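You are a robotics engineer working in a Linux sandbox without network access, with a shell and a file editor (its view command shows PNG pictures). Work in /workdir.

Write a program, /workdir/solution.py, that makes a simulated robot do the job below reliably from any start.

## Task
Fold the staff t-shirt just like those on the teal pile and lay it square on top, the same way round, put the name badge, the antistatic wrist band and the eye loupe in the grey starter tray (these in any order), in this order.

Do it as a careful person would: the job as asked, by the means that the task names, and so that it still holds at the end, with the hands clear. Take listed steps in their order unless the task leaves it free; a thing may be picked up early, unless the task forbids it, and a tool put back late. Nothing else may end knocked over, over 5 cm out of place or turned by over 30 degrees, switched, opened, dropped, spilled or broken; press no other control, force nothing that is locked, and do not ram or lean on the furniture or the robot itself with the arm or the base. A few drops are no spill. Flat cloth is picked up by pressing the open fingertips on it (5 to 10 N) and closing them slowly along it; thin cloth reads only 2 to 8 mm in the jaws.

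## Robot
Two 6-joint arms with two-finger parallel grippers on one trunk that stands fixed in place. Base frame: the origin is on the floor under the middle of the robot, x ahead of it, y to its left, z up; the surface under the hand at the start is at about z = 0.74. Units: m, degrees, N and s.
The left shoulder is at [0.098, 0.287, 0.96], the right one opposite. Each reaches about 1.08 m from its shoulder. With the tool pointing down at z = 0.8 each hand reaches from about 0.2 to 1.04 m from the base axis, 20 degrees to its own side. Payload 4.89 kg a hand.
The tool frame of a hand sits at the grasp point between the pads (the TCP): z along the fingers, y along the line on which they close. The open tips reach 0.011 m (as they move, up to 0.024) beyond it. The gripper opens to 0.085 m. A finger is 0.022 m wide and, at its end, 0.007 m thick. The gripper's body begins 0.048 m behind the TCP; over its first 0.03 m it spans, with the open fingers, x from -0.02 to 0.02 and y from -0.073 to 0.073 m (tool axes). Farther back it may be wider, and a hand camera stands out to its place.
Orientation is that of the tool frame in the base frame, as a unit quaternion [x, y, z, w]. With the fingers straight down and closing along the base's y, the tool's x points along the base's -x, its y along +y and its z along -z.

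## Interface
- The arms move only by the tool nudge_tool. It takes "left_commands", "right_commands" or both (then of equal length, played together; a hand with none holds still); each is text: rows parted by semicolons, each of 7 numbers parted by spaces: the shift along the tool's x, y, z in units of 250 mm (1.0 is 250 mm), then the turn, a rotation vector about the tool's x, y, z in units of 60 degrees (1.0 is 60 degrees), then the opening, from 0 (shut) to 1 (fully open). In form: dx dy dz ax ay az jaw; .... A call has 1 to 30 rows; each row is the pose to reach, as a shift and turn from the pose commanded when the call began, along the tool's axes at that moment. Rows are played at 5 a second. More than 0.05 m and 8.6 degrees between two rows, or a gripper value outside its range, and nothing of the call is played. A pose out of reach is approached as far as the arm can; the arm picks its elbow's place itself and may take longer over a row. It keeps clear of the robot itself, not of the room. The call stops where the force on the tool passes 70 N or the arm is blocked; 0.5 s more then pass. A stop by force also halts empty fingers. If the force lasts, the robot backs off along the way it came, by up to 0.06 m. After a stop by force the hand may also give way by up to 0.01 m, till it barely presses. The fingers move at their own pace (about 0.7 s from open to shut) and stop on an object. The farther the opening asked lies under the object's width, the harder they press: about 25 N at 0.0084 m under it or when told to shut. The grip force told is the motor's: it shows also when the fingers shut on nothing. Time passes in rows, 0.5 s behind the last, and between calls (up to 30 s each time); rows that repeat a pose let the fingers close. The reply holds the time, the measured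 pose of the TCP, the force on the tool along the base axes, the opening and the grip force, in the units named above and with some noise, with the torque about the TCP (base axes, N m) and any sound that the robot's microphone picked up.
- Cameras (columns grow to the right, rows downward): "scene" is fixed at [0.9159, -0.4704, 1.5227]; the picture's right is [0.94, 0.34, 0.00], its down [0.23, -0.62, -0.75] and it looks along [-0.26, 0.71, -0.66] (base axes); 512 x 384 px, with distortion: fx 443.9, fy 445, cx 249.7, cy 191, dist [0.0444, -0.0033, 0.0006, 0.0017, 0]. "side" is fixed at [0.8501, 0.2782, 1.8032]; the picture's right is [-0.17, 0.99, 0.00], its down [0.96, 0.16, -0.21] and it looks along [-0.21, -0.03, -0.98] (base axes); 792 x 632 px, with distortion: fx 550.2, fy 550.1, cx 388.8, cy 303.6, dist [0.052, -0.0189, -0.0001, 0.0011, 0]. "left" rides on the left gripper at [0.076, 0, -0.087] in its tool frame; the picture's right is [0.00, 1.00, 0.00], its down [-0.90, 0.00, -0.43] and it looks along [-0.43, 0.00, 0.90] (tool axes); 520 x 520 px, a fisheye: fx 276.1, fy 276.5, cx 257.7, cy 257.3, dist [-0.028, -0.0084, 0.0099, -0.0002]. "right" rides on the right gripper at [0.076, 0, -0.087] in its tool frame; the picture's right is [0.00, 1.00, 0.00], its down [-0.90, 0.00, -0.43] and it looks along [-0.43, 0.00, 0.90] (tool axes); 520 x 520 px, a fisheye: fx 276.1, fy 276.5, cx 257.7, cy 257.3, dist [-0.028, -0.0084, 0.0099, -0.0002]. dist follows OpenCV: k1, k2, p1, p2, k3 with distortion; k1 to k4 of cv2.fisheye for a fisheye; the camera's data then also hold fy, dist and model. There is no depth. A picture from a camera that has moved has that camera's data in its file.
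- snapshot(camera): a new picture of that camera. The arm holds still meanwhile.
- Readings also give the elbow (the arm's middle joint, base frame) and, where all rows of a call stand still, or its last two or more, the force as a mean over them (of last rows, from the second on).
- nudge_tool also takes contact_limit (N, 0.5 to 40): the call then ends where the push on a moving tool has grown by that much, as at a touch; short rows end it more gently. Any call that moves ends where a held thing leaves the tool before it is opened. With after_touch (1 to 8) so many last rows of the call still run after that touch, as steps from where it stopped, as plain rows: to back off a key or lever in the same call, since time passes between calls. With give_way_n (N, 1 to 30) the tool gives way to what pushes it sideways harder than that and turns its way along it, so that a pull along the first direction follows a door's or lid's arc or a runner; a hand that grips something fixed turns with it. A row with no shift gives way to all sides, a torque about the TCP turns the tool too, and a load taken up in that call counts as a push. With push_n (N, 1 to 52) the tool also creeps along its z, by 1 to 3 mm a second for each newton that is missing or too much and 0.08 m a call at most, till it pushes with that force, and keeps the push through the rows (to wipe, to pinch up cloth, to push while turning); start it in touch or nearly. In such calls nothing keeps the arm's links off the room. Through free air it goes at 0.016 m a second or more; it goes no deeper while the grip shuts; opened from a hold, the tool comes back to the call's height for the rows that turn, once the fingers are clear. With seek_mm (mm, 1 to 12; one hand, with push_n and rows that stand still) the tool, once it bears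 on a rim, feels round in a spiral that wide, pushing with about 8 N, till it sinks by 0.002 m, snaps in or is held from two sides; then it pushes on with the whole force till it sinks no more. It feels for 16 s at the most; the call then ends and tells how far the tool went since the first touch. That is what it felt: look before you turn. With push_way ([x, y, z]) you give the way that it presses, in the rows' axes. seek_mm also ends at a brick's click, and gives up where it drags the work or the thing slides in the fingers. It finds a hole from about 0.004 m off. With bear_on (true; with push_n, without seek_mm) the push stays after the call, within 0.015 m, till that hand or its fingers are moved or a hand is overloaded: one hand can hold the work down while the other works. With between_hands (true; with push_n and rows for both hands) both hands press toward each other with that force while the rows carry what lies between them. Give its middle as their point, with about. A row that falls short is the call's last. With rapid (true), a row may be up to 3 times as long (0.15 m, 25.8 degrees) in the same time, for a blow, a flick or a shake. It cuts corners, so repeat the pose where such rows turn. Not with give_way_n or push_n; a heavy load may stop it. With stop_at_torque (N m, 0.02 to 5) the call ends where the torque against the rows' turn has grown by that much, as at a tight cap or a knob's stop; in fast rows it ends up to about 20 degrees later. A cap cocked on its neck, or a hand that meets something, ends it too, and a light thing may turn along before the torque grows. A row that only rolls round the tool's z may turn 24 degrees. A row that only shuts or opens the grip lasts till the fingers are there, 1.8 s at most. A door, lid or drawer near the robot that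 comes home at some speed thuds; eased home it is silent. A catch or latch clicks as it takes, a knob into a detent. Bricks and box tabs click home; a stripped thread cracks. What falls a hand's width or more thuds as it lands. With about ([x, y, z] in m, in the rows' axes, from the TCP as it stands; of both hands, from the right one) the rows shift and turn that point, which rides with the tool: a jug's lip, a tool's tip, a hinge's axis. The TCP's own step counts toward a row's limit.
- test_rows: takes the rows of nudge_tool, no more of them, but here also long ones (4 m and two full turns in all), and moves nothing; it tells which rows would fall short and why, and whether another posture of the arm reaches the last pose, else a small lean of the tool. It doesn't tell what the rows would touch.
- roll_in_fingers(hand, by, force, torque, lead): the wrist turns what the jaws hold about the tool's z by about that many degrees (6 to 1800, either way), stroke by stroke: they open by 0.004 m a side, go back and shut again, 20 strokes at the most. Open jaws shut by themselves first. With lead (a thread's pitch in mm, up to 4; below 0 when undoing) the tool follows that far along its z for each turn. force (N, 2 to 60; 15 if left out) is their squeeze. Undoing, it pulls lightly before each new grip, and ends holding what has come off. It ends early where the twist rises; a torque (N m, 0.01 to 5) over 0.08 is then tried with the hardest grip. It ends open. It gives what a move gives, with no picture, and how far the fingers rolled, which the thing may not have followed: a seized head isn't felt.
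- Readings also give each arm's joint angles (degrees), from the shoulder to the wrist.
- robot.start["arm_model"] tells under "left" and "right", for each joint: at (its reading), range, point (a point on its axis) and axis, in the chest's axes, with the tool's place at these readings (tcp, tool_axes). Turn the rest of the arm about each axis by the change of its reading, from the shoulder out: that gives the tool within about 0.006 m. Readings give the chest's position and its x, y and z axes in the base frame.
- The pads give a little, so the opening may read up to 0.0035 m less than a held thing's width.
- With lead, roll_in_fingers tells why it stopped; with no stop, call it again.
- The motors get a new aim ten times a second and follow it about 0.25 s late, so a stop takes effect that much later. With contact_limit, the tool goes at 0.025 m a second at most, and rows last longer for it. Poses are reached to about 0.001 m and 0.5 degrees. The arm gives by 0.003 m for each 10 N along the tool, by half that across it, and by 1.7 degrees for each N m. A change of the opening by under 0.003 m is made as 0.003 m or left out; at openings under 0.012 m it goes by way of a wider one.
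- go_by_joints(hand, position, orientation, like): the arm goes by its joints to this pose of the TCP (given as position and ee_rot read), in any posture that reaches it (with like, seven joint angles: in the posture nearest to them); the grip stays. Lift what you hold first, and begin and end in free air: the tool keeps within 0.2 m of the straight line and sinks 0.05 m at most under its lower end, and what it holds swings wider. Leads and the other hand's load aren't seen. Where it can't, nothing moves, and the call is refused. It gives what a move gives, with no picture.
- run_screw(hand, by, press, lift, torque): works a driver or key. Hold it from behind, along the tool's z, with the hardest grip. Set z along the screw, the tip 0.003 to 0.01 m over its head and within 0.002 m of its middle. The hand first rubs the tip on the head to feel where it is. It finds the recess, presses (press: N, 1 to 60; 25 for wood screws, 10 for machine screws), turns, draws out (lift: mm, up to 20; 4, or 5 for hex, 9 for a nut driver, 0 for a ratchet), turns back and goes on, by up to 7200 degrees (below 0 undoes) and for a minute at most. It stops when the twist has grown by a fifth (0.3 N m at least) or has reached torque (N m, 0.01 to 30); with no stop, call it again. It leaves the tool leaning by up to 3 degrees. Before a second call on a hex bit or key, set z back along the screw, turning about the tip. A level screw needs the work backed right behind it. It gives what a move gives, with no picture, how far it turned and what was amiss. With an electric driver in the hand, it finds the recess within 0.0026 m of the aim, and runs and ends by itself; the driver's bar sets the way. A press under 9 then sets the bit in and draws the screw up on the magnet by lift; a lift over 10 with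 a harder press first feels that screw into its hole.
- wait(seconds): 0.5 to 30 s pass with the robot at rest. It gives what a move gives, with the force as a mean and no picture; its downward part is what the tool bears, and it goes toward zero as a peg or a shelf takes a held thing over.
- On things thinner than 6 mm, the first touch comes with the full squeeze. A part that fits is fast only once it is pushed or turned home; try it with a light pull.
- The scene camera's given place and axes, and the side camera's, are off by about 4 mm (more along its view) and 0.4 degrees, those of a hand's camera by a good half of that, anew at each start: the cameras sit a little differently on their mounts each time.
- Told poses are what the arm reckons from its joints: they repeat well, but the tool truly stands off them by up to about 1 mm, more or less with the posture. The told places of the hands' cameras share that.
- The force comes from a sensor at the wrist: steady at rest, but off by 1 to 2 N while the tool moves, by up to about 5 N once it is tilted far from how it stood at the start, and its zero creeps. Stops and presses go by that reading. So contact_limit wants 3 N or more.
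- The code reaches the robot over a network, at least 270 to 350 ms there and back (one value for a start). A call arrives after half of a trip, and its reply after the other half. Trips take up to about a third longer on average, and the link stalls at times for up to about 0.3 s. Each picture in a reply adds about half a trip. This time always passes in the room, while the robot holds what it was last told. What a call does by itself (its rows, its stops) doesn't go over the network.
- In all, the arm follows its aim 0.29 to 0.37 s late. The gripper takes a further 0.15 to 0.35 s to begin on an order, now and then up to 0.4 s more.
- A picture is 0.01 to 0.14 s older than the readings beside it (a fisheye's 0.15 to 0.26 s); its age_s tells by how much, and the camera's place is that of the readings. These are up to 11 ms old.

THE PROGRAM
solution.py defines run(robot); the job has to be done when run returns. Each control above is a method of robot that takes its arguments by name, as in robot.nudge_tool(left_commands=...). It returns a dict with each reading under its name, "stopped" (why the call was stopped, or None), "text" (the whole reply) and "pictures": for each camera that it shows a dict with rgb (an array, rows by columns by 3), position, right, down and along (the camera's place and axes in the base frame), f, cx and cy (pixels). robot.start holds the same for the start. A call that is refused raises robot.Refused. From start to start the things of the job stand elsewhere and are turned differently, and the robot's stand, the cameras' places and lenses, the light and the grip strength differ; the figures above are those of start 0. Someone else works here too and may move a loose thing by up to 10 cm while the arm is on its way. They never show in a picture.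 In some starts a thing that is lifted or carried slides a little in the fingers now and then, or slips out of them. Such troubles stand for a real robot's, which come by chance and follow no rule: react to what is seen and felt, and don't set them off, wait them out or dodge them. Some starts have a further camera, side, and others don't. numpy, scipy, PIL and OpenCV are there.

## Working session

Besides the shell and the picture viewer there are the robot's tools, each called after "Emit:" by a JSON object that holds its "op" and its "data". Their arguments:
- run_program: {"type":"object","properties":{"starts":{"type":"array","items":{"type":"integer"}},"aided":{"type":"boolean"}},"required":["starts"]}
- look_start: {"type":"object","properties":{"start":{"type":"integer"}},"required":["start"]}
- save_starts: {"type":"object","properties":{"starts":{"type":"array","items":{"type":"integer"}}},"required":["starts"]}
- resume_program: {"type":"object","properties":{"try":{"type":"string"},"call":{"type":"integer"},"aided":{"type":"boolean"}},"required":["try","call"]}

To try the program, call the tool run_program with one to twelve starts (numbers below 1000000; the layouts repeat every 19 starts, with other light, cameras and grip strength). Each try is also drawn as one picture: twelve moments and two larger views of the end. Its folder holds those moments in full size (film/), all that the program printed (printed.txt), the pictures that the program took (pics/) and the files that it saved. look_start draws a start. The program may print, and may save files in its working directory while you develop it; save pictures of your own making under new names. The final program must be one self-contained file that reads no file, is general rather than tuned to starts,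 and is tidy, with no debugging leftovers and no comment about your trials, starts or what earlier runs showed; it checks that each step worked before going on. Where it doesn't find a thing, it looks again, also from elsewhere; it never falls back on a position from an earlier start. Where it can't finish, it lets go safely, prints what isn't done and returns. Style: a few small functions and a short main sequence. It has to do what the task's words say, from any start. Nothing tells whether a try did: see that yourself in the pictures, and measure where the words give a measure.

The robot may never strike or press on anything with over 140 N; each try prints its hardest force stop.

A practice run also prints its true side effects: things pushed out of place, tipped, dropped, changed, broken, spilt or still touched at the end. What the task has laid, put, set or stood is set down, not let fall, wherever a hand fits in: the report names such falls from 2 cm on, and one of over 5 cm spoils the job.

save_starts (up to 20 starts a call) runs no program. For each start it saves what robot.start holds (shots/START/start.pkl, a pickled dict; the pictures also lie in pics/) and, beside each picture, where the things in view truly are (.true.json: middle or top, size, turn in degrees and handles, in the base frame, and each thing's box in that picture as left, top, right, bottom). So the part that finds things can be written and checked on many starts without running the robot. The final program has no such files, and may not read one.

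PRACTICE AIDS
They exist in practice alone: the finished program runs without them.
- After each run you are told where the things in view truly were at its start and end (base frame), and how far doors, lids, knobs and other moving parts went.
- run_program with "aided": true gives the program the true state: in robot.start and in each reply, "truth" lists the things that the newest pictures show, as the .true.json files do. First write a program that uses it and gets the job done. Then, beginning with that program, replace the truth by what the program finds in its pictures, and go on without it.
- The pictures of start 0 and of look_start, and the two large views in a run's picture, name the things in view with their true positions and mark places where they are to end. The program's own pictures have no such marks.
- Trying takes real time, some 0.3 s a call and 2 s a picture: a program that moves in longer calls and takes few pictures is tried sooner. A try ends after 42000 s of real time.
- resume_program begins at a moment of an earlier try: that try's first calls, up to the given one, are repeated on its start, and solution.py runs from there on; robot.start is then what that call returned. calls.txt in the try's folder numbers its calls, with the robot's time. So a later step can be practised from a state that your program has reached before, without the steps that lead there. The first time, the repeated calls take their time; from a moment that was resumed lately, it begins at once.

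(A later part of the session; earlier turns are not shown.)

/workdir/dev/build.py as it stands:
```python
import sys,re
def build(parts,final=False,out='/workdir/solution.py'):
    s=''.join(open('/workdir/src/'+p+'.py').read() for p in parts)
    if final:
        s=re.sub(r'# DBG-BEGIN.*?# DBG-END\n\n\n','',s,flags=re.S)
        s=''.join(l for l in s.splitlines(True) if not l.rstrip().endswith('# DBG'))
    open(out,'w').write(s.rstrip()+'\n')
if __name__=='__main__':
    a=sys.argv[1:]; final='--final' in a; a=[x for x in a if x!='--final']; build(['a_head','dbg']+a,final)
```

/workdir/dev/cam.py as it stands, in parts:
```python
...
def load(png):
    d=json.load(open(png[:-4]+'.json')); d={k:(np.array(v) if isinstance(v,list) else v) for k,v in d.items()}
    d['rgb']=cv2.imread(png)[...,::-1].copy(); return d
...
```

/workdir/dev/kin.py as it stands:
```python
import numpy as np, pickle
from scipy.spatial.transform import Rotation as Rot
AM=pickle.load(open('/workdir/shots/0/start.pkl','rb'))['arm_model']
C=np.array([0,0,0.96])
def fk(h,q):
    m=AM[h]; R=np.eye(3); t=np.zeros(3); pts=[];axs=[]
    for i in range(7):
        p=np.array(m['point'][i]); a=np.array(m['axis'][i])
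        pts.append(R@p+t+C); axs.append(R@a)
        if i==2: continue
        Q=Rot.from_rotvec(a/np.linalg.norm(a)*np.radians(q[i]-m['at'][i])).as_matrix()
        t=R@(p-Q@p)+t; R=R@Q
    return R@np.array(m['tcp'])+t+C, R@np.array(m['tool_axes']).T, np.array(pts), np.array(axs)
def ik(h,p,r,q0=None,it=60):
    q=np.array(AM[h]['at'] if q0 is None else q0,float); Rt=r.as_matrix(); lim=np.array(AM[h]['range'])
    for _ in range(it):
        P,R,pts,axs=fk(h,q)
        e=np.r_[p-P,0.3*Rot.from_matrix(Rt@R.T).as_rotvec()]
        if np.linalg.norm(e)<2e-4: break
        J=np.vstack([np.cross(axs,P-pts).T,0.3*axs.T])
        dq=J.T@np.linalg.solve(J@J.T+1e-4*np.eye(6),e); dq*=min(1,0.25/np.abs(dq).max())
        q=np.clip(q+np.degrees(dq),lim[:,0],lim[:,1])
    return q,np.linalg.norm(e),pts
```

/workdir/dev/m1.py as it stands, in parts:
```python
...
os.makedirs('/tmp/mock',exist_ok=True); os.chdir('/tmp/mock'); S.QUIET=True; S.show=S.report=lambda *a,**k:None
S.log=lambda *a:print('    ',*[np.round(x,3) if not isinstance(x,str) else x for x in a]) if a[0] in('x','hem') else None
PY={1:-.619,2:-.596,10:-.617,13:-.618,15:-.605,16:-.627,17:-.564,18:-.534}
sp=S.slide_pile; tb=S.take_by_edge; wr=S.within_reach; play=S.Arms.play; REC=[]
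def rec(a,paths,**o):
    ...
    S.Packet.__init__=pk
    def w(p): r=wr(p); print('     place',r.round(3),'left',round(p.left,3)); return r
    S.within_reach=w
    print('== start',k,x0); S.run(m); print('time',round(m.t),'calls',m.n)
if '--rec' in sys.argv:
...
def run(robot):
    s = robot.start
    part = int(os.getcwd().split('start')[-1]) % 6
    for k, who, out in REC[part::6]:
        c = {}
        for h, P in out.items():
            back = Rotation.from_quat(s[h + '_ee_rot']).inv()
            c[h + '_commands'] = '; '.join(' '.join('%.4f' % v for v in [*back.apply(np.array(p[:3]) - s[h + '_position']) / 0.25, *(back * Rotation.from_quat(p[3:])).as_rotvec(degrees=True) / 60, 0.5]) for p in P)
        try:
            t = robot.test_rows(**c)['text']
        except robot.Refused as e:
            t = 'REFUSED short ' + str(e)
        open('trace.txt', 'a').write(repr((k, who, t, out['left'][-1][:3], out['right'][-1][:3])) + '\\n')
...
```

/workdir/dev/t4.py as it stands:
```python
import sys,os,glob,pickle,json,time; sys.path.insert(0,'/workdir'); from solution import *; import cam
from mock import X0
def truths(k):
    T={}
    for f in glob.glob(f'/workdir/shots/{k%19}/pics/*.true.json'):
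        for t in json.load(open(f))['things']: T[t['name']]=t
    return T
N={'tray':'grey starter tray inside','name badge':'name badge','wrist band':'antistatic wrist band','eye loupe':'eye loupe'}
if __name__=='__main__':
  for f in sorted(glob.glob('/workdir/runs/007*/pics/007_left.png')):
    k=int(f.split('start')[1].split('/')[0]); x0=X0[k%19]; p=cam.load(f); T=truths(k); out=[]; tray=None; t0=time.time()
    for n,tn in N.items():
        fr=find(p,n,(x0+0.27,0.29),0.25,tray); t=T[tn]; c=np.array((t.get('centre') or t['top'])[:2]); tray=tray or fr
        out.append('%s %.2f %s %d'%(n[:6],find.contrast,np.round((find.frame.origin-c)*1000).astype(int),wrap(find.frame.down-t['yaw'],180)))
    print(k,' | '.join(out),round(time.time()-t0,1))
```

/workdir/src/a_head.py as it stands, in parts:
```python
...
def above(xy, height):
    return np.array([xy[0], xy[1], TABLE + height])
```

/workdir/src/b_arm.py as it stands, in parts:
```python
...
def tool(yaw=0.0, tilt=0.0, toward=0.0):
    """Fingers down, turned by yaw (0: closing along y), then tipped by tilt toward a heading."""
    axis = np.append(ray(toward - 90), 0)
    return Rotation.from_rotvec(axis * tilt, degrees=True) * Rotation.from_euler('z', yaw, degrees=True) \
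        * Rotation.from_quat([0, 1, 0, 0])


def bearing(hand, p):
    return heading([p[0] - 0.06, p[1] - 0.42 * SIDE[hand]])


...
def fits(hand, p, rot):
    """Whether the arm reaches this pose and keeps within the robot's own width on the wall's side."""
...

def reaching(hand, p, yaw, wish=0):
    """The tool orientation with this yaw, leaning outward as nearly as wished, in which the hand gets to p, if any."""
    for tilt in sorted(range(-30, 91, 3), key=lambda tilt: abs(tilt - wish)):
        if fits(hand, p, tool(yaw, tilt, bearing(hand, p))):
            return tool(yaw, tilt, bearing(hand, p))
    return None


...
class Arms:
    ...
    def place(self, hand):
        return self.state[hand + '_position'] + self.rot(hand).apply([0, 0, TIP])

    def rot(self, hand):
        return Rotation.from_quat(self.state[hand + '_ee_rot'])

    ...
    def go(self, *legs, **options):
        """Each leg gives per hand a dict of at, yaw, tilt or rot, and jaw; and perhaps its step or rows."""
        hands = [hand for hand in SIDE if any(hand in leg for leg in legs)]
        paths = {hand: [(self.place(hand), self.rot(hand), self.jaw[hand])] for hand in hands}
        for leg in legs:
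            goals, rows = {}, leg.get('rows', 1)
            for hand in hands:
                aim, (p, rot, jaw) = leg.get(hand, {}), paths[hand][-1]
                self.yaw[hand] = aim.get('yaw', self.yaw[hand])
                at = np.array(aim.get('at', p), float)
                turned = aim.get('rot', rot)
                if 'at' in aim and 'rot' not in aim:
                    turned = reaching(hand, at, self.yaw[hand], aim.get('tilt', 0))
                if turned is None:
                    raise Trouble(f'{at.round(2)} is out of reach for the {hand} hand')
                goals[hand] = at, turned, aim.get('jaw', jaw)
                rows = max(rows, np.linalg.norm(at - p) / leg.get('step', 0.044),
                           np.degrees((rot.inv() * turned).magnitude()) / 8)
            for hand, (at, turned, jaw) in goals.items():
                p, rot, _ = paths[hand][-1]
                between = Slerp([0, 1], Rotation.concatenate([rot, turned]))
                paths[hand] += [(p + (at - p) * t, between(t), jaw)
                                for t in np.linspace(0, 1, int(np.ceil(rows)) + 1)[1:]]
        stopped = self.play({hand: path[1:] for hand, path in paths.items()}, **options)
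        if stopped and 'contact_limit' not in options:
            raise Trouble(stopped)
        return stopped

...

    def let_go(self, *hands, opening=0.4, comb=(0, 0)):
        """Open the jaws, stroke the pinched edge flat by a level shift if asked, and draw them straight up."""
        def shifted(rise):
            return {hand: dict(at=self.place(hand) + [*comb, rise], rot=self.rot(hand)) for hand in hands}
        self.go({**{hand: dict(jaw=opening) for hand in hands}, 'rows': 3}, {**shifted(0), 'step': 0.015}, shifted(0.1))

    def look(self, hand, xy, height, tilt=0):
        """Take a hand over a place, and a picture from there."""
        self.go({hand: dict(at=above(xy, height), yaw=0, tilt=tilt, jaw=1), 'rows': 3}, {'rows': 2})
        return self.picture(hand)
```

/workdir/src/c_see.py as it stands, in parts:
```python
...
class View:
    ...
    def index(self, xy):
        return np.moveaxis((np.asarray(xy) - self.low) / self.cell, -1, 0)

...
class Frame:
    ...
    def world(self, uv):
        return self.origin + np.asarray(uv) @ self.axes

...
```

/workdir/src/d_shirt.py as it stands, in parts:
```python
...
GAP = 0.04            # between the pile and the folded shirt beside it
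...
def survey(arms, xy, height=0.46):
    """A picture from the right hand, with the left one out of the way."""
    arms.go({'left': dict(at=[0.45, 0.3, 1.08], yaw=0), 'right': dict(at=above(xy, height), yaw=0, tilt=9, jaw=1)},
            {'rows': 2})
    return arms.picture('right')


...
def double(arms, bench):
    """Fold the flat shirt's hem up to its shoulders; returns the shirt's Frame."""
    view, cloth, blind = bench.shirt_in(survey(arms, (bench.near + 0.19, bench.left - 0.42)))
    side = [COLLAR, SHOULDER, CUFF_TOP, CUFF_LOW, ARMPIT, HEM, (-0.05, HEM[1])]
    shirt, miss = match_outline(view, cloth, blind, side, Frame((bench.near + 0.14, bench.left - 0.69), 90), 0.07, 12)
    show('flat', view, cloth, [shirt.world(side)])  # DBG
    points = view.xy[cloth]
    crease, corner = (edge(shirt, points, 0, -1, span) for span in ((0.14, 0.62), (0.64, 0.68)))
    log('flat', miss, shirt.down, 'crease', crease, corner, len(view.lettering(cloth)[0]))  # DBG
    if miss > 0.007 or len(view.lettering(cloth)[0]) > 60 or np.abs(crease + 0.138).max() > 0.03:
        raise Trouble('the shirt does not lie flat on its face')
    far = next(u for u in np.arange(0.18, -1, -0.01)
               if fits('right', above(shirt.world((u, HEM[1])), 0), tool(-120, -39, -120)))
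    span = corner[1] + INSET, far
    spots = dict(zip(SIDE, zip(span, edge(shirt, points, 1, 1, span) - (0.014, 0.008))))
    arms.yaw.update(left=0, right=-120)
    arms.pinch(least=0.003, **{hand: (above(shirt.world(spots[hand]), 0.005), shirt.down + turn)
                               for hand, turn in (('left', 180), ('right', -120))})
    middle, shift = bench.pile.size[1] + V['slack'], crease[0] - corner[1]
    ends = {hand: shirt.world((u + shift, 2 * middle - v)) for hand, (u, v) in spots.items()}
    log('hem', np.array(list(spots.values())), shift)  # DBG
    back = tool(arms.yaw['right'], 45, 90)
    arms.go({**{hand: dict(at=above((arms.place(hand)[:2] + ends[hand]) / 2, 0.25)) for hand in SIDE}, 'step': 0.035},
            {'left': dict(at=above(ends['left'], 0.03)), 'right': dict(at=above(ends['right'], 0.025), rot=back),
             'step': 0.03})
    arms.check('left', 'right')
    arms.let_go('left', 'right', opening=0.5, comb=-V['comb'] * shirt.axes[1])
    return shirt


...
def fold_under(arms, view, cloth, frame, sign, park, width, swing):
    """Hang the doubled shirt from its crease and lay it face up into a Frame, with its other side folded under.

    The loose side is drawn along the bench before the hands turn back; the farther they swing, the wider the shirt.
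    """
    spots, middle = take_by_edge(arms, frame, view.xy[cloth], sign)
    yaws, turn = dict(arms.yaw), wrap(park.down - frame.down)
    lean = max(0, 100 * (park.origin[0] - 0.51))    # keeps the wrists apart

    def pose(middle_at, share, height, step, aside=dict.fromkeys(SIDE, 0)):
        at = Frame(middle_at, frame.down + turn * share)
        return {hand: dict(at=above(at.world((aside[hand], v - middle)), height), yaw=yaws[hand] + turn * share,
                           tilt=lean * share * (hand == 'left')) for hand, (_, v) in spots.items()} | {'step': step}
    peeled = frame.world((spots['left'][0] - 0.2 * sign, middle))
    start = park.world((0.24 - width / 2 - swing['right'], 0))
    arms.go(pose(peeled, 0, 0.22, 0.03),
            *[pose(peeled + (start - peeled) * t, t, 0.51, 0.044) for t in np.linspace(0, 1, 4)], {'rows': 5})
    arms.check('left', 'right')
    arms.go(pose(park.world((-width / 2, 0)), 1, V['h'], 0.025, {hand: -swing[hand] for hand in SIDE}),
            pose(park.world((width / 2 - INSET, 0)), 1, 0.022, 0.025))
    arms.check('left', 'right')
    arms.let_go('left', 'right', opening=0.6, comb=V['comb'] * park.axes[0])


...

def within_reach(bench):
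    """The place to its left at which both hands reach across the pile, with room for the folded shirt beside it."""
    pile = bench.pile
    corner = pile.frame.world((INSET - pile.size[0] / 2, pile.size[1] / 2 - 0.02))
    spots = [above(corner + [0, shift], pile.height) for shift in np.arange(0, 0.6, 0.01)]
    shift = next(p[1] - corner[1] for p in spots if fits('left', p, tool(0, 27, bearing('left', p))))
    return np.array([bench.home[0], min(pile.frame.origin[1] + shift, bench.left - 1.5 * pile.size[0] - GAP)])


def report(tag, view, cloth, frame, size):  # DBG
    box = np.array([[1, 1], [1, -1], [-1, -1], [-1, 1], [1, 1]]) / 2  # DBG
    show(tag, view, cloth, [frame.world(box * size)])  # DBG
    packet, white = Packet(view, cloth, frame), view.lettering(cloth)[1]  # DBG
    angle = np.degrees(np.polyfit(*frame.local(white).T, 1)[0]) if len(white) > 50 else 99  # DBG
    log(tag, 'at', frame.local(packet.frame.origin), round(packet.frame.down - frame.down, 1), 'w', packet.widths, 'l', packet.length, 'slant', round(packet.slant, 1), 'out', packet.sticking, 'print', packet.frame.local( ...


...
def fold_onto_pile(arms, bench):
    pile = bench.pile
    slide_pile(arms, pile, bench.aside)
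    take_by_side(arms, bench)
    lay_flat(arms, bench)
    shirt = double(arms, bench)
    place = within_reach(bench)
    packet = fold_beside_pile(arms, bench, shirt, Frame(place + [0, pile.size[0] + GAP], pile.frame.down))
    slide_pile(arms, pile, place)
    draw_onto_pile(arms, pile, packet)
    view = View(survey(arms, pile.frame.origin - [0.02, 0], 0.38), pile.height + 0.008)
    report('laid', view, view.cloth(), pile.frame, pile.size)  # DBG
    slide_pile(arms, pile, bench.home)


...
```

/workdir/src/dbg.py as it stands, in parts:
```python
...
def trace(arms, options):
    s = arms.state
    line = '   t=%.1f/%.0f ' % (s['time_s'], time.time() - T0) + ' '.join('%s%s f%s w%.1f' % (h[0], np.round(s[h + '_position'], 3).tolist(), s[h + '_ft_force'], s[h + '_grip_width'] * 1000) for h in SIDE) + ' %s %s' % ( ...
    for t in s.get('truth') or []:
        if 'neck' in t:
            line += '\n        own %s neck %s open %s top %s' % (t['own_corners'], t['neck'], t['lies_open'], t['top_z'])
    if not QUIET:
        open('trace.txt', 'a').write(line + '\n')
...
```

```bash
cd /workdir; cat > dev/paths.py <<'E'
import sys,glob,re
R=[eval(l) for f in glob.glob(f'/workdir/runs/{sys.argv[1]}_start*/trace.txt') for l in open(f)]
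for r in sorted(R,key=lambda r:(r[1],r[0])):
    if r[2]!='every row is in reach':
        print(r[0],r[1],' | '.join(re.sub(r' would fall short: row|\(\d is at the shoulder\)|; (no|another).*|short by | m and.*| hand','',l) for l in r[2].split('\n'))[:150],r[3],r[4])
print(len(R))
E
python3 dev/paths.py 016; python3 -c "
import pickle; print(pickle.load(open('shots/0/start.pkl','rb'))['arm_model']['left']['range'])"
```

```text
2 draw_onto_pile/fold_onto_pile left 12 (row 12: the arm would meet the other arm; 0.024 | right 12 (row 12: the arm would meet the other arm; 0.025 [0.298, -0.558, 0.824] [0.533, -0.565, 0.827]
15 draw_onto_pile/fold_onto_pile left 12 (row 12: the arm would meet the other arm; 0.024 | right 12 (row 12: the arm would meet the other arm; 0.025 [0.298, -0.558, 0.824] [0.533, -0.565, 0.827]
2 fold_under/fold_beside_pile left 7 (row 7: the arm would meet the other arm; 0.006 [0.296, -0.005, 0.786] [0.529, -0.001, 0.786]
2 fold_under/fold_beside_pile left 7 (row 7: the arm would meet the other arm; 0.004 [0.296, -0.005, 0.786] [0.529, -0.001, 0.786]
15 fold_under/fold_beside_pile left 7 (row 7: the arm would meet the other arm; 0.006 [0.296, -0.005, 0.786] [0.529, -0.001, 0.786]
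15 fold_under/fold_beside_pile left 7 (row 7: the arm would meet the other arm; 0.004 [0.296, -0.005, 0.786] [0.529, -0.001, 0.786]
0 let_go/double left 7, 8, 9, 10 (row 7: joint 3 at its end ; 0.015 [0.496, -0.479, 0.893] [0.782, -0.507, 0.882]
5 let_go/double left 6, 7, 8, 9, 10 (row 6: joint 3 at its end ; 0.007 [0.549, -0.386, 0.894] [0.832, -0.409, 0.882]
6 let_go/double left 6, 7, 8, 9, 10 (row 6: joint 3 at its end ; 0.007 [0.546, -0.446, 0.894] [0.832, -0.473, 0.882]
8 let_go/double left 6, 7, 8, 9, 10 (row 6: joint 3 at its end ; 0.008 [0.545, -0.474, 0.893] [0.832, -0.503, 0.882]
11 let_go/double left 10 (row 10: joint 3 at its end ; 0.012 [0.399, -0.428, 0.894] [0.682, -0.451, 0.882]
12 let_go/double left 6, 7, 8, 9, 10 (row 6: joint 3 at its end ; 0.006 [0.598, -0.384, 0.894] [0.862, -0.409, 0.882]
15 let_go/double left 7, 8, 9, 10 (row 7: joint 3 at its end ; 0.017 [0.398, -0.486, 0.894] [0.682, -0.512, 0.882]
17 let_go/double left 7, 8, 9, 10 (row 7: joint 3 at its end ; 0.013 [0.498, -0.436, 0.894] [0.782, -0.462, 0.882]
0 let_go/draw_onto_pile left 7, 8, 9, 10 (row 7: joint 3 at its end ; 0.014 [0.496, -0.523, 0.924] [0.733, -0.529, 0.927]
2 let_go/draw_onto_pile left 1, 6, 7, 8, 9, 10 (row 1: the arm would meet the other arm; 0.113 | right 1 (row 1: the arm would meet the other arm; 0.075 [0.298, -0.593, 0.924] [0.533, -0.6, 0.927]
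5 let_go/draw_onto_pile left 7, 8, 9, 10 (row 7: joint 3 at its end ; 0.008 [0.545, -0.502, 0.924] [0.783, -0.509, 0.927]
6 let_go/draw_onto_pile left 7, 8, 9, 10 (row 7: joint 3 at its end ; 0.01 [0.545, -0.504, 0.924] [0.783, -0.51, 0.927]
8 let_go/draw_onto_pile left 7, 8, 9, 10 (row 7: joint 3 at its end ; 0.008 [0.545, -0.502, 0.924] [0.783, -0.509, 0.927]
11 let_go/draw_onto_pile left 7, 8, 9, 10 (row 7: joint 3 at its end ; 0.013 [0.397, -0.562, 0.924] [0.633, -0.568, 0.927]
12 let_go/draw_onto_pile left 7, 8, 9, 10 (row 7: joint 3 at its end ; 0.005 [0.594, -0.472, 0.924] [0.833, -0.479, 0.927]
15 let_go/draw_onto_pile left 1, 6, 7, 8, 9, 10 (row 1: the arm would meet the other arm; 0.113 | right 1 (row 1: the arm would meet the other arm; 0.075 [0.298, -0.593, 0.924] [0.533, -0.6, 0.927]
17 let_go/draw_onto_pile left 7, 8, 9, 10 (row 7: joint 3 at its end ; 0.014 [0.496, -0.523, 0.924] [0.733, -0.529, 0.927]
18 let_go/draw_onto_pile left 7, 8, 9, 10 (row 7: joint 3 at its end ; 0.013 [0.447, -0.543, 0.924] [0.683, -0.549, 0.927]
12 let_go/fold_under right 10, 11 (row 10: joint 3 at its end ; 0.022 [0.587, 0.166, 0.884] [0.825, 0.163, 0.886]
12 let_go/fold_under right 9, 10 (row 9: joint 3 at its end ; 0.022 [0.587, 0.166, 0.884] [0.825, 0.163, 0.886]
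2 survey/fold_onto_pile left 1, 4, 5, 6, 7 (row 1: the arm would meet the other arm; 0.128 | right 1 (row 1: the arm would meet the other arm; 0.076 [0.45, 0.3, 1.104] [0.427, -0.445, 1.144]
15 survey/fold_onto_pile left 1, 4, 5, 6, 7 (row 1: the arm would meet the other arm; 0.128 | right 1 (row 1: the arm would meet the other arm; 0.076 [0.45, 0.3, 1.104] [0.427, -0.445, 1.144]
534
[[-170.0, 170.0], [-95.0, 112.0], [0.0, 0.0], [2.0, 164.0], [-66.0, 273.0], [-170.0, 170.0], [-175.0, 175.0]]
```

```bash
cd /workdir; python3 - <<'E'
p='src/b_arm.py'; s=open(p).read()
old=s[s.index("        def shifted(rise):"):s.index("    def look(self")]
new='''        stroke, rise = {'step': 0.015}, {}
        for hand in hands:
            for leg, height in (stroke, 0), (rise, 0.1):
                at = self.place(hand) + [*comb, height]
                leg[hand] = dict(at=at, rot=self.rot(hand)) if fits(hand, at, self.rot(hand)) else dict(at=at)
        self.go({**{hand: dict(jaw=opening) for hand in hands}, 'rows': 3}, stroke, rise)

'''
s=s.replace(old,new)
open(p,'w').write(s)
p='src/d_shirt.py'; s=open(p).read()
s=s[:s.index("def within_reach")]+s[s.index("def report("):]
s=s.replace("    place = within_reach(bench)\n","    place = np.array([bench.home[0], min(-0.33, bench.left - 1.5 * pile.size[0] - GAP)])    # in both hands' reach\n")
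s=s.replace("""    lean = max(0, 100 * (park.origin[0] - 0.51))    # keeps the wrists apart
""","""    lean = max(15, 100 * (park.origin[0] - 0.51))    # keeps the arms apart
""")
s=s.replace("""        return {hand: dict(at=above(frame.world((u + aside, v)), height)) for hand, (u, v) in spots.items()} \\
            | {'step': 0.02}""","""        return {hand: dict(at=above(frame.world((u + aside, v)), height), tilt=18 * (hand == 'left'))
                for hand, (u, v) in spots.items()} | {'step': 0.02}""")
open(p,'w').write(s)
p='dev/m1.py'; s=open(p).read()
s=s.replace(" wr=S.within_reach;","")
s=s.replace("""    def w(p): r=wr(p); print('     place',r.round(3),'left',round(p.left,3)); return r
    S.within_reach=w
""","")
s=s.replace("part = int(os.getcwd().split('start')[-1]) % 6","part = 0").replace("REC[part::6]","REC")
s=s.replace("in('x','hem')","in('x',)")
open(p,'w').write(s)
E
python3 dev/build.py b_arm c_see d_shirt e_things x6; cd dev; python3 m1.py 0 2 6 12 18 5 11 15 8 17 4 13 --rec | grep 'TROU\|FAIL'; cd ..; python3 dev/build.py x8
```

```text
(no output)
```

Emit:
{"op": "run_program", "data": {"starts": [0], "aided": true}}

```text
start 0: the program ran to its end; ended at 238 s after 639 calls; force stops 0; side effects: none; picture: runs/017_start0/film.png
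truly, at the start (base frame, m): teal staff t-shirt middle [0.64, -0.113, 0.784], its own corners (two of the hem, then the upper outer ends) [[0.545, -0.114, 0.744], [0.652, -0.095, 0.742], [0.55, -0.235, 0.752], [0.575, -0.048, 0.741]], the middle of its top edge [0.748, -0.153, 0.744], 12% lying open; name badge middle [0.488, 0.315, 0.748], turned 110.0 degrees; grey starter tray inside top [0.738, 0.256, 0.744], turned -106.0 degrees; antistatic wrist band middle [0.578, 0.315, 0.749], turned -102.0 degrees; eye loupe middle [0.587, 0.391, 0.757], turned -166.0 degrees
truly, at the end (base frame, m): teal staff t-shirt middle [0.64, -0.113, 0.784], its own corners (two of the hem, then the upper outer ends) [[0.545, -0.114, 0.744], [0.652, -0.095, 0.742], [0.55, -0.235, 0.752], [0.575, -0.048, 0.741]], the middle of its top edge [0.748, -0.153, 0.744], 12% lying open; name badge middle [0.488, 0.315, 0.748], turned 110.0 degrees; grey starter tray inside top [0.738, 0.256, 0.744], turned -106.0 degrees; antistatic wrist band middle [0.578, 0.315, 0.749], turned -102.0 degrees; eye loupe middle [0.587, 0.391, 0.757], turned -166.0 degrees
```

```bash
cd /workdir; python3 dev/paths.py 017
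```

```text
2 draw_onto_pile/fold_onto_pile left 13 (row 13: the arm would meet the other arm; 0.018 | right 13 (row 13: the arm would meet the other arm; 0.012 [0.298, -0.447, 0.826] [0.533, -0.45, 0.827]
13 draw_onto_pile/fold_onto_pile left 13 (row 13: the arm would meet the other arm; 0.018 | right 13 (row 13: the arm would meet the other arm; 0.012 [0.298, -0.447, 0.826] [0.533, -0.45, 0.827]
15 draw_onto_pile/fold_onto_pile left 13 (row 13: the arm would meet the other arm; 0.028 | right 13 (row 13: the arm would meet the other arm; 0.023 [0.298, -0.458, 0.826] [0.533, -0.462, 0.827]
6 let_go/double left 10 (row 10: the arm would meet the other arm; 0.012 [0.544, -0.442, 0.892] [0.832, -0.473, 0.882]
8 let_go/double left 10 (row 10: the arm would meet the other arm; 0.016 [0.543, -0.47, 0.891] [0.832, -0.503, 0.882]
2 let_go/draw_onto_pile left 1, 2 (row 1: the arm would meet the other arm; 0.014 | right 1 (row 1: the arm would meet the other arm; 0.009 [0.299, -0.481, 0.926] [0.533, -0.485, 0.927]
13 let_go/draw_onto_pile left 1, 2 (row 1: the arm would meet the other arm; 0.014 | right 1 (row 1: the arm would meet the other arm; 0.009 [0.299, -0.481, 0.926] [0.533, -0.485, 0.927]
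15 let_go/draw_onto_pile left 1, 2 (row 1: the arm would meet the other arm; 0.028 | right 1 (row 1: the arm would meet the other arm; 0.009 [0.299, -0.493, 0.926] [0.533, -0.497, 0.927]
8 survey/fold_beside_pile left 1 (row 1: the arm would meet the other arm; 0.017 | right 1 (row 1: the arm would meet the other arm; 0.012 [0.45, 0.3, 1.104] [0.716, -0.36, 1.224]
17 survey/fold_beside_pile left 2 (row 2: the arm would meet the other arm; 0.041 | right 1 (row 1: the arm would meet the other arm; 0.006 [0.45, 0.3, 1.104] [0.666, -0.318, 1.224]
639
```

```bash
cd /workdir; cat > dev/pair.py <<'E'
import sys,glob,re,numpy as np; sys.path.insert(0,'/workdir/dev')
from kin import fk,ik,Rot,AM
def chain(h,p,r):
    q=np.array(AM[h]['at'],float); P0,R0,_,_=fk(h,q); r0=Rot.from_matrix(R0); d=(r0.inv()*r).as_rotvec()
    for t in (0.25,0.5,0.75,1): q,e,_=ik(h,P0+(np.array(p)-P0)*t,r0*Rot.from_rotvec(d*t),q,25)
    P,R,pts,ax=fk(h,q); return pts,ax,P,R,q,e
def parts(h,p,r):
    pts,ax,P,R,q,e=chain(h,p,r)
    n=ax[1]*np.sign(ax[1]@(pts[1]-pts[0])) if np.linalg.norm(pts[1]-pts[0])>0.01 else ax[1]
    return pts,P,R,q
if __name__=='__main__':
    print(np.round(AM['right']['point'],3)); print(np.round(AM['right']['axis'],2)); print(AM['right']['at'],AM['right']['tcp'])
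    exec(open('/workdir/src/x8.py').readline())
    for k,who,out in REC:
        if (k,who) in [(2,'draw_onto_pile/fold_onto_pile'),(8,'let_go/double'),(4,'draw_onto_pile/fold_onto_pile')]:
            print(k,who)
            for h in out:
                pts,P,R,q=parts(h,out[h][-1][:3],Rot.from_quat(out[h][-1][3:])); print(h,np.round(pts[[1,3,4,5,6]],2).tolist(),P.round(2),q.round())
E
python3 dev/pair.py
```

```text
[[ 0.06  -0.42   0.   ]
 [-0.009 -0.3    0.   ]
 [-0.009 -0.3    0.   ]
 [ 0.197 -0.334  0.393]
 [ 0.536 -0.139  0.372]
 [ 0.473 -0.029  0.372]
 [ 0.56   0.021  0.272]]
[[ 0.    0.    1.  ]
 [-0.5   0.87  0.  ]
 [ 0.    0.    0.  ]
 [-0.5   0.87  0.  ]
 [ 0.5  -0.87  0.  ]
 [-0.87 -0.5  -0.  ]
 [ 0.    0.   -1.  ]]
[29.79, 22.33, 0.0, 70.74, 93.12, 90.0, 29.74] [0.5602, 0.0208, 0.1301]
2 draw_onto_pile/fold_onto_pile
left [[-0.07, 0.36, 0.96], [0.2, 0.09, 1.19], [0.35, -0.24, 1.03], [0.24, -0.29, 1.03], [0.29, -0.4, 0.96]] [ 0.3  -0.45  0.83] [ 65.  58.   0.  56. 132.  87.  67.]
right [[0.11, -0.29, 0.96], [0.16, -0.45, 1.37], [0.4, -0.54, 1.07], [0.44, -0.42, 1.07], [0.53, -0.45, 0.97]] [ 0.53 -0.45  0.83] [-20.  14.   0. 126. 141.  90. -21.]
8 let_go/double
left [[-0.05, 0.34, 0.96], [0.3, 0.09, 1.09], [0.53, -0.22, 1.05], [0.43, -0.29, 1.05], [0.51, -0.41, 1.01]] [ 0.54 -0.47  0.89] [ 53.  72.   0.  24. 125.  86.  54.]
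right [[0.12, -0.3, 0.96], [0.36, -0.57, 1.22], [0.69, -0.74, 1.1], [0.75, -0.63, 1.1], [0.83, -0.6, 0.98]] [ 0.83 -0.5   0.88] [-28.  53.   0.  55.  83.  51.  83.]
4 draw_onto_pile/fold_onto_pile
left [[-0.06, 0.35, 0.96], [0.24, 0.09, 1.15], [0.43, -0.23, 1.03], [0.32, -0.3, 1.03], [0.38, -0.41, 0.96]] [ 0.4  -0.45  0.83] [ 60.  63.   0.  46. 127.  87.  61.]
right [[0.1, -0.29, 0.96], [0.23, -0.46, 1.35], [0.5, -0.54, 1.07], [0.54, -0.42, 1.07], [0.63, -0.45, 0.97]] [ 0.63 -0.45  0.83] [-17.  25.   0. 110. 135.  90. -18.]
```

```bash
cd /workdir; cat > dev/pair.py <<'E'
import sys,glob,re,numpy as np; sys.path.insert(0,'/workdir/dev')
from kin import fk,ik,Rot,AM
RAD=np.array([.06,.055,.055,.042,.042,.042,.045,.03])
def caps(h,q):
    P,R,pts,ax=fk(h,q); off=pts[1]-pts[0]; e2=pts[3]+off*0.95
    return np.array([(pts[0],pts[1]),(pts[1],e2),(e2,pts[3]),(pts[3],pts[4]),(pts[4],pts[5]),(pts[5],pts[6]),(pts[6],P-R[:,2]*0.06),(P+R@[0.076,0,-0.087],P+R@[0.04,0,-0.11])])
def gap(ql,qr):
    t=np.linspace(0,1,14)[None,:,None]
    a,b=[c[:,:1]+(c[:,1:]-c[:,:1])*t for c in(caps('left',ql),caps('right',qr))]
    d=np.linalg.norm(a[:,None,:,None]-b[None,:,None],axis=-1).min((2,3))-RAD[:,None]-RAD[None]
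    return d.min(),np.unravel_index(d.argmin(),d.shape)
def solve(h,p,r,q=None):
    if q is None:
        q=np.array(AM[h]['at'],float); P0,R0,_,_=fk(h,q); r0=Rot.from_matrix(R0); d=(r0.inv()*r).as_rotvec()
        for t in (0.25,0.5,0.75): q,e,_=ik(h,P0+(np.array(p)-P0)*t,r0*Rot.from_rotvec(d*t),q,25)
    return ik(h,np.array(p),r,q,25)[0]
if __name__=='__main__':
    exec(open('/workdir/src/x8.py').readline())
    R=[eval(l) for l in open(f'/workdir/runs/{sys.argv[1]}_start0/trace.txt')]; rows=[]
    for (k,who,out),res in zip(REC,R):
        q={h:None for h in out}; G=[]
        for i in range(len(out['left'])):
            for h in out: q[h]=solve(h,out[h][i][:3],Rot.from_quat(out[h][i][3:]),q[h])
            G.append(gap(q['left'],q['right']))
        g=min(G); rows.append((round(g[0],3),tuple(map(int,g[1])),k,who,'MEET' if 'meet' in res[2] else ''))
    for r in sorted(rows)[:45]: print(*r)
E
python3 dev/pair.py 017
```

```text
0.009 (4, 1) 15 let_go/double 
0.009 (4, 1) 15 survey/fold_beside_pile 
0.01 (4, 1) 2 let_go/draw_onto_pile MEET
0.01 (4, 1) 13 let_go/draw_onto_pile MEET
0.01 (4, 1) 15 let_go/draw_onto_pile MEET
0.013 (4, 1) 15 draw_onto_pile/fold_onto_pile MEET
0.016 (4, 1) 2 draw_onto_pile/fold_onto_pile MEET
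0.016 (4, 1) 13 draw_onto_pile/fold_onto_pile MEET
0.019 (4, 1) 2 survey/fold_onto_pile 
0.019 (4, 1) 11 let_go/double 
0.019 (4, 1) 11 survey/fold_beside_pile 
0.019 (4, 1) 13 survey/fold_onto_pile 
0.019 (4, 1) 15 survey/fold_onto_pile 
0.02 (4, 1) 2 let_go/double 
0.02 (4, 1) 2 survey/fold_beside_pile 
0.025 (6, 4) 12 fold_under/fold_beside_pile 
0.028 (6, 4) 8 fold_under/fold_beside_pile 
0.029 (6, 4) 5 fold_under/fold_beside_pile 
0.029 (6, 4) 6 fold_under/fold_beside_pile 
0.031 (4, 1) 4 let_go/double 
0.031 (4, 1) 4 survey/fold_beside_pile 
0.031 (4, 1) 13 let_go/double 
0.031 (4, 1) 13 survey/fold_beside_pile 
0.035 (4, 1) 15 double/fold_onto_pile 
0.043 (6, 4) 17 fold_under/fold_beside_pile 
0.045 (6, 7) 2 pinch/take_by_edge 
0.045 (6, 7) 13 pinch/take_by_edge 
0.047 (6, 7) 15 pinch/take_by_edge 
0.048 (4, 1) 11 double/fold_onto_pile 
0.051 (4, 1) 2 double/fold_onto_pile 
0.051 (4, 1) 18 let_go/double 
0.051 (4, 1) 18 survey/fold_beside_pile 
0.053 (6, 4) 0 fold_under/fold_beside_pile 
0.058 (4, 1) 17 let_go/double 
0.058 (4, 1) 17 survey/fold_beside_pile MEET
0.061 (4, 1) 0 let_go/double 
0.061 (4, 1) 0 survey/fold_beside_pile 
0.061 (6, 7) 2 survey/fold_beside_pile 
0.061 (6, 7) 13 survey/fold_beside_pile 
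0.064 (4, 1) 4 double/fold_onto_pile 
0.064 (4, 1) 13 double/fold_onto_pile 
0.064 (6, 7) 4 pinch/take_by_edge 
0.064 (6, 7) 11 pinch/take_by_edge 
0.066 (6, 4) 5 fold_under/fold_beside_pile 
0.066 (6, 4) 6 fold_under/fold_beside_pile 
```

```bash
cd /workdir; python3 - <<'E'
p='src/b_arm.py'; s=open(p).read()
old=s[s.index("    def let_go(self"):s.index("    def look(self")]
new='''    def let_go(self, *hands, opening=0.4, comb=(0, 0)):
        """Open the jaws, stroke the pinched edge flat by a level shift if asked, and draw them up and back."""
        stroke, rise = {'step': 0.015}, {}
        for hand in hands:
            rot, end = self.rot(hand), self.place(hand) + [*comb, 0]
            for leg, at in (stroke, end), (rise, end + [0, 0, 0.04] - rot.apply([0, 0, 0.06])):
                leg[hand] = dict(at=at, rot=rot) if fits(hand, at, rot) else dict(at=at)
        self.go({**{hand: dict(jaw=opening) for hand in hands}, 'rows': 3}, stroke, rise)

'''
s=s.replace(old,new)
s=s.replace('''def reaching(hand, p, yaw, wish=0):
    """The tool orientation with this yaw, leaning outward as nearly as wished, in which the hand gets to p, if any."""
    for tilt in sorted(range(-30, 91, 3), key=lambda tilt: abs(tilt - wish)):
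        if fits(hand, p, tool(yaw, tilt, bearing(hand, p))):
            return tool(yaw, tilt, bearing(hand, p))
    return None
''','''def reaching(hand, p, yaw, wish=0, toward=None):
    """The tool orientation with this yaw, leaning (outward) as nearly as wished, in which the hand gets to p, if any."""
    toward = bearing(hand, p) if toward is None else toward
    tilts = sorted(range(-30, 91, 3), key=lambda tilt: abs(tilt - wish))
    return next((rot for rot in (tool(yaw, tilt, toward) for tilt in tilts) if fits(hand, p, rot)), None)
''')
s=s.replace("aim.get('tilt', 0))","aim.get('tilt', 0), aim.get('toward'))")
s=s.replace("a dict of at, yaw, tilt or rot, and jaw;","a dict of at, jaw, and rot or yaw, tilt and toward;")
open(p,'w').write(s)
p='src/d_shirt.py'; s=open(p).read()
s=s.replace("""    arms.go({'left': dict(at=[0.45, 0.3, 1.08], yaw=0), 'right': dict(at=above(xy, height), yaw=0, tilt=9, jaw=1)},
            {'rows': 2})
""","""    away = np.array([0.45, 0.3, 1.08])
    arms.go({'left': dict(at=(arms.place('left') + away) / 2)},
            {'left': dict(at=away, yaw=0), 'right': dict(at=above(xy, height), yaw=0, tilt=9, jaw=1)}, {'rows': 2})
""")
s=s.replace("""        return {hand: dict(at=above(frame.world((u + aside, v)), height), tilt=18 * (hand == 'left'))
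                for hand, (u, v) in spots.items()} | {'step': 0.02}""","""        at = {hand: above(frame.world((u + aside, v)), height) for hand, (u, v) in spots.items()}
        return {'left': dict(at=at['left'], tilt=21, toward=min(-70, 200 * at['left'][0] - 175)),
                'right': dict(at=at['right']), 'step': 0.02}""")
s=s.replace("""    back = tool(arms.yaw['right'], 45, 90)
""","")
s=s.replace("""            {'left': dict(at=above(ends['left'], 0.03)), 'right': dict(at=above(ends['right'], 0.025), rot=back),
             'step': 0.03})""","""            {'left': dict(at=above(ends['left'], 0.03), tilt=21, toward=min(-70, 200 * ends['left'][0] - 175)),
             'right': dict(at=above(ends['right'], 0.025), tilt=45, toward=90), 'step': 0.03})""")
open(p,'w').write(s)
p='dev/pair.py'; s=open(p).read()
s=s[:s.index("if __name__")]+'''if __name__=='__main__':
    exec(open('/workdir/src/x8.py').readline()); rows=[]
    for k,who,out in REC:
        q={h:None for h in out}; G=[]
        for i in range(len(out['left'])):
            for h in out: q[h]=solve(h,out[h][i][:3],Rot.from_quat(out[h][i][3:]),q[h])
            G.append((*gap(q['left'],q['right']),out['left'][i][:3],out['right'][i][:3]))
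        g=min(G); rows.append((round(g[0],3),tuple(map(int,g[1])),k,who,g[2],g[3]))
    for r in sorted(rows)[:int(sys.argv[1])]: print(*r)
'''
open(p,'w').write(s)
E
python3 dev/build.py b_arm c_see d_shirt e_things x6; cd dev; python3 m1.py 0 2 6 12 18 11 15 8 17 --rec | grep 'TROU\|FAIL'; python3 pair.py 22
```

```text
0.025 (6, 4) 12 fold_under/fold_beside_pile [0.597, -0.086, 1.232] [0.824, -0.088, 1.231]
0.028 (6, 4) 8 fold_under/fold_beside_pile [0.547, -0.055, 1.274] [0.774, -0.057, 1.272]
0.029 (6, 4) 6 fold_under/fold_beside_pile [0.549, -0.088, 1.233] [0.776, -0.087, 1.232]
0.043 (6, 4) 17 fold_under/fold_beside_pile [0.499, -0.089, 1.233] [0.728, -0.087, 1.232]
0.045 (6, 7) 2 pinch/take_by_edge [0.33, 0.156, 0.903] [0.506, 0.09, 0.912]
0.047 (6, 7) 15 pinch/take_by_edge [0.33, 0.147, 0.903] [0.506, 0.078, 0.912]
0.053 (6, 4) 0 fold_under/fold_beside_pile [0.499, -0.096, 1.233] [0.729, -0.094, 1.232]
0.054 (5, 1) 15 let_go/double [0.402, -0.458, 0.888] [0.682, -0.554, 0.864]
0.054 (5, 1) 15 survey/fold_beside_pile [0.402, -0.458, 0.888] [0.682, -0.554, 0.864]
0.059 (6, 7) 2 survey/fold_beside_pile [0.348, 0.216, 0.967] [0.528, 0.159, 0.886]
0.06 (4, 1) 15 let_go/draw_onto_pile [0.304, -0.493, 0.825] [0.533, -0.497, 0.827]
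0.061 (7, 1) 15 survey/fold_onto_pile [0.34, -0.32, 0.959] [0.533, -0.497, 0.927]
0.062 (4, 1) 2 let_go/draw_onto_pile [0.304, -0.481, 0.825] [0.533, -0.485, 0.827]
0.063 (6, 7) 15 survey/fold_beside_pile [0.347, 0.211, 0.966] [0.528, 0.147, 0.886]
0.063 (6, 7) 15 survey/fold_beside_pile [0.347, 0.211, 0.966] [0.528, 0.147, 0.886]
0.064 (6, 7) 11 pinch/take_by_edge [0.409, 0.161, 0.91] [0.603, 0.087, 0.92]
0.065 (7, 1) 2 survey/fold_onto_pile [0.34, -0.311, 0.959] [0.533, -0.485, 0.927]
0.066 (4, 1) 15 draw_onto_pile/fold_onto_pile [0.304, -0.458, 0.825] [0.533, -0.462, 0.827]
0.066 (6, 4) 6 fold_under/fold_beside_pile [0.542, 0.006, 1.257] [0.772, 0.002, 1.256]
0.066 (6, 4) 6 fold_under/fold_beside_pile [0.542, 0.006, 1.257] [0.772, 0.002, 1.256]
0.067 (6, 4) 6 fold_under/fold_beside_pile [0.542, 0.024, 1.273] [0.771, 0.017, 1.271]
0.067 (6, 4) 12 fold_under/fold_beside_pile [0.59, 0.007, 1.256] [0.82, 0.001, 1.255]
```

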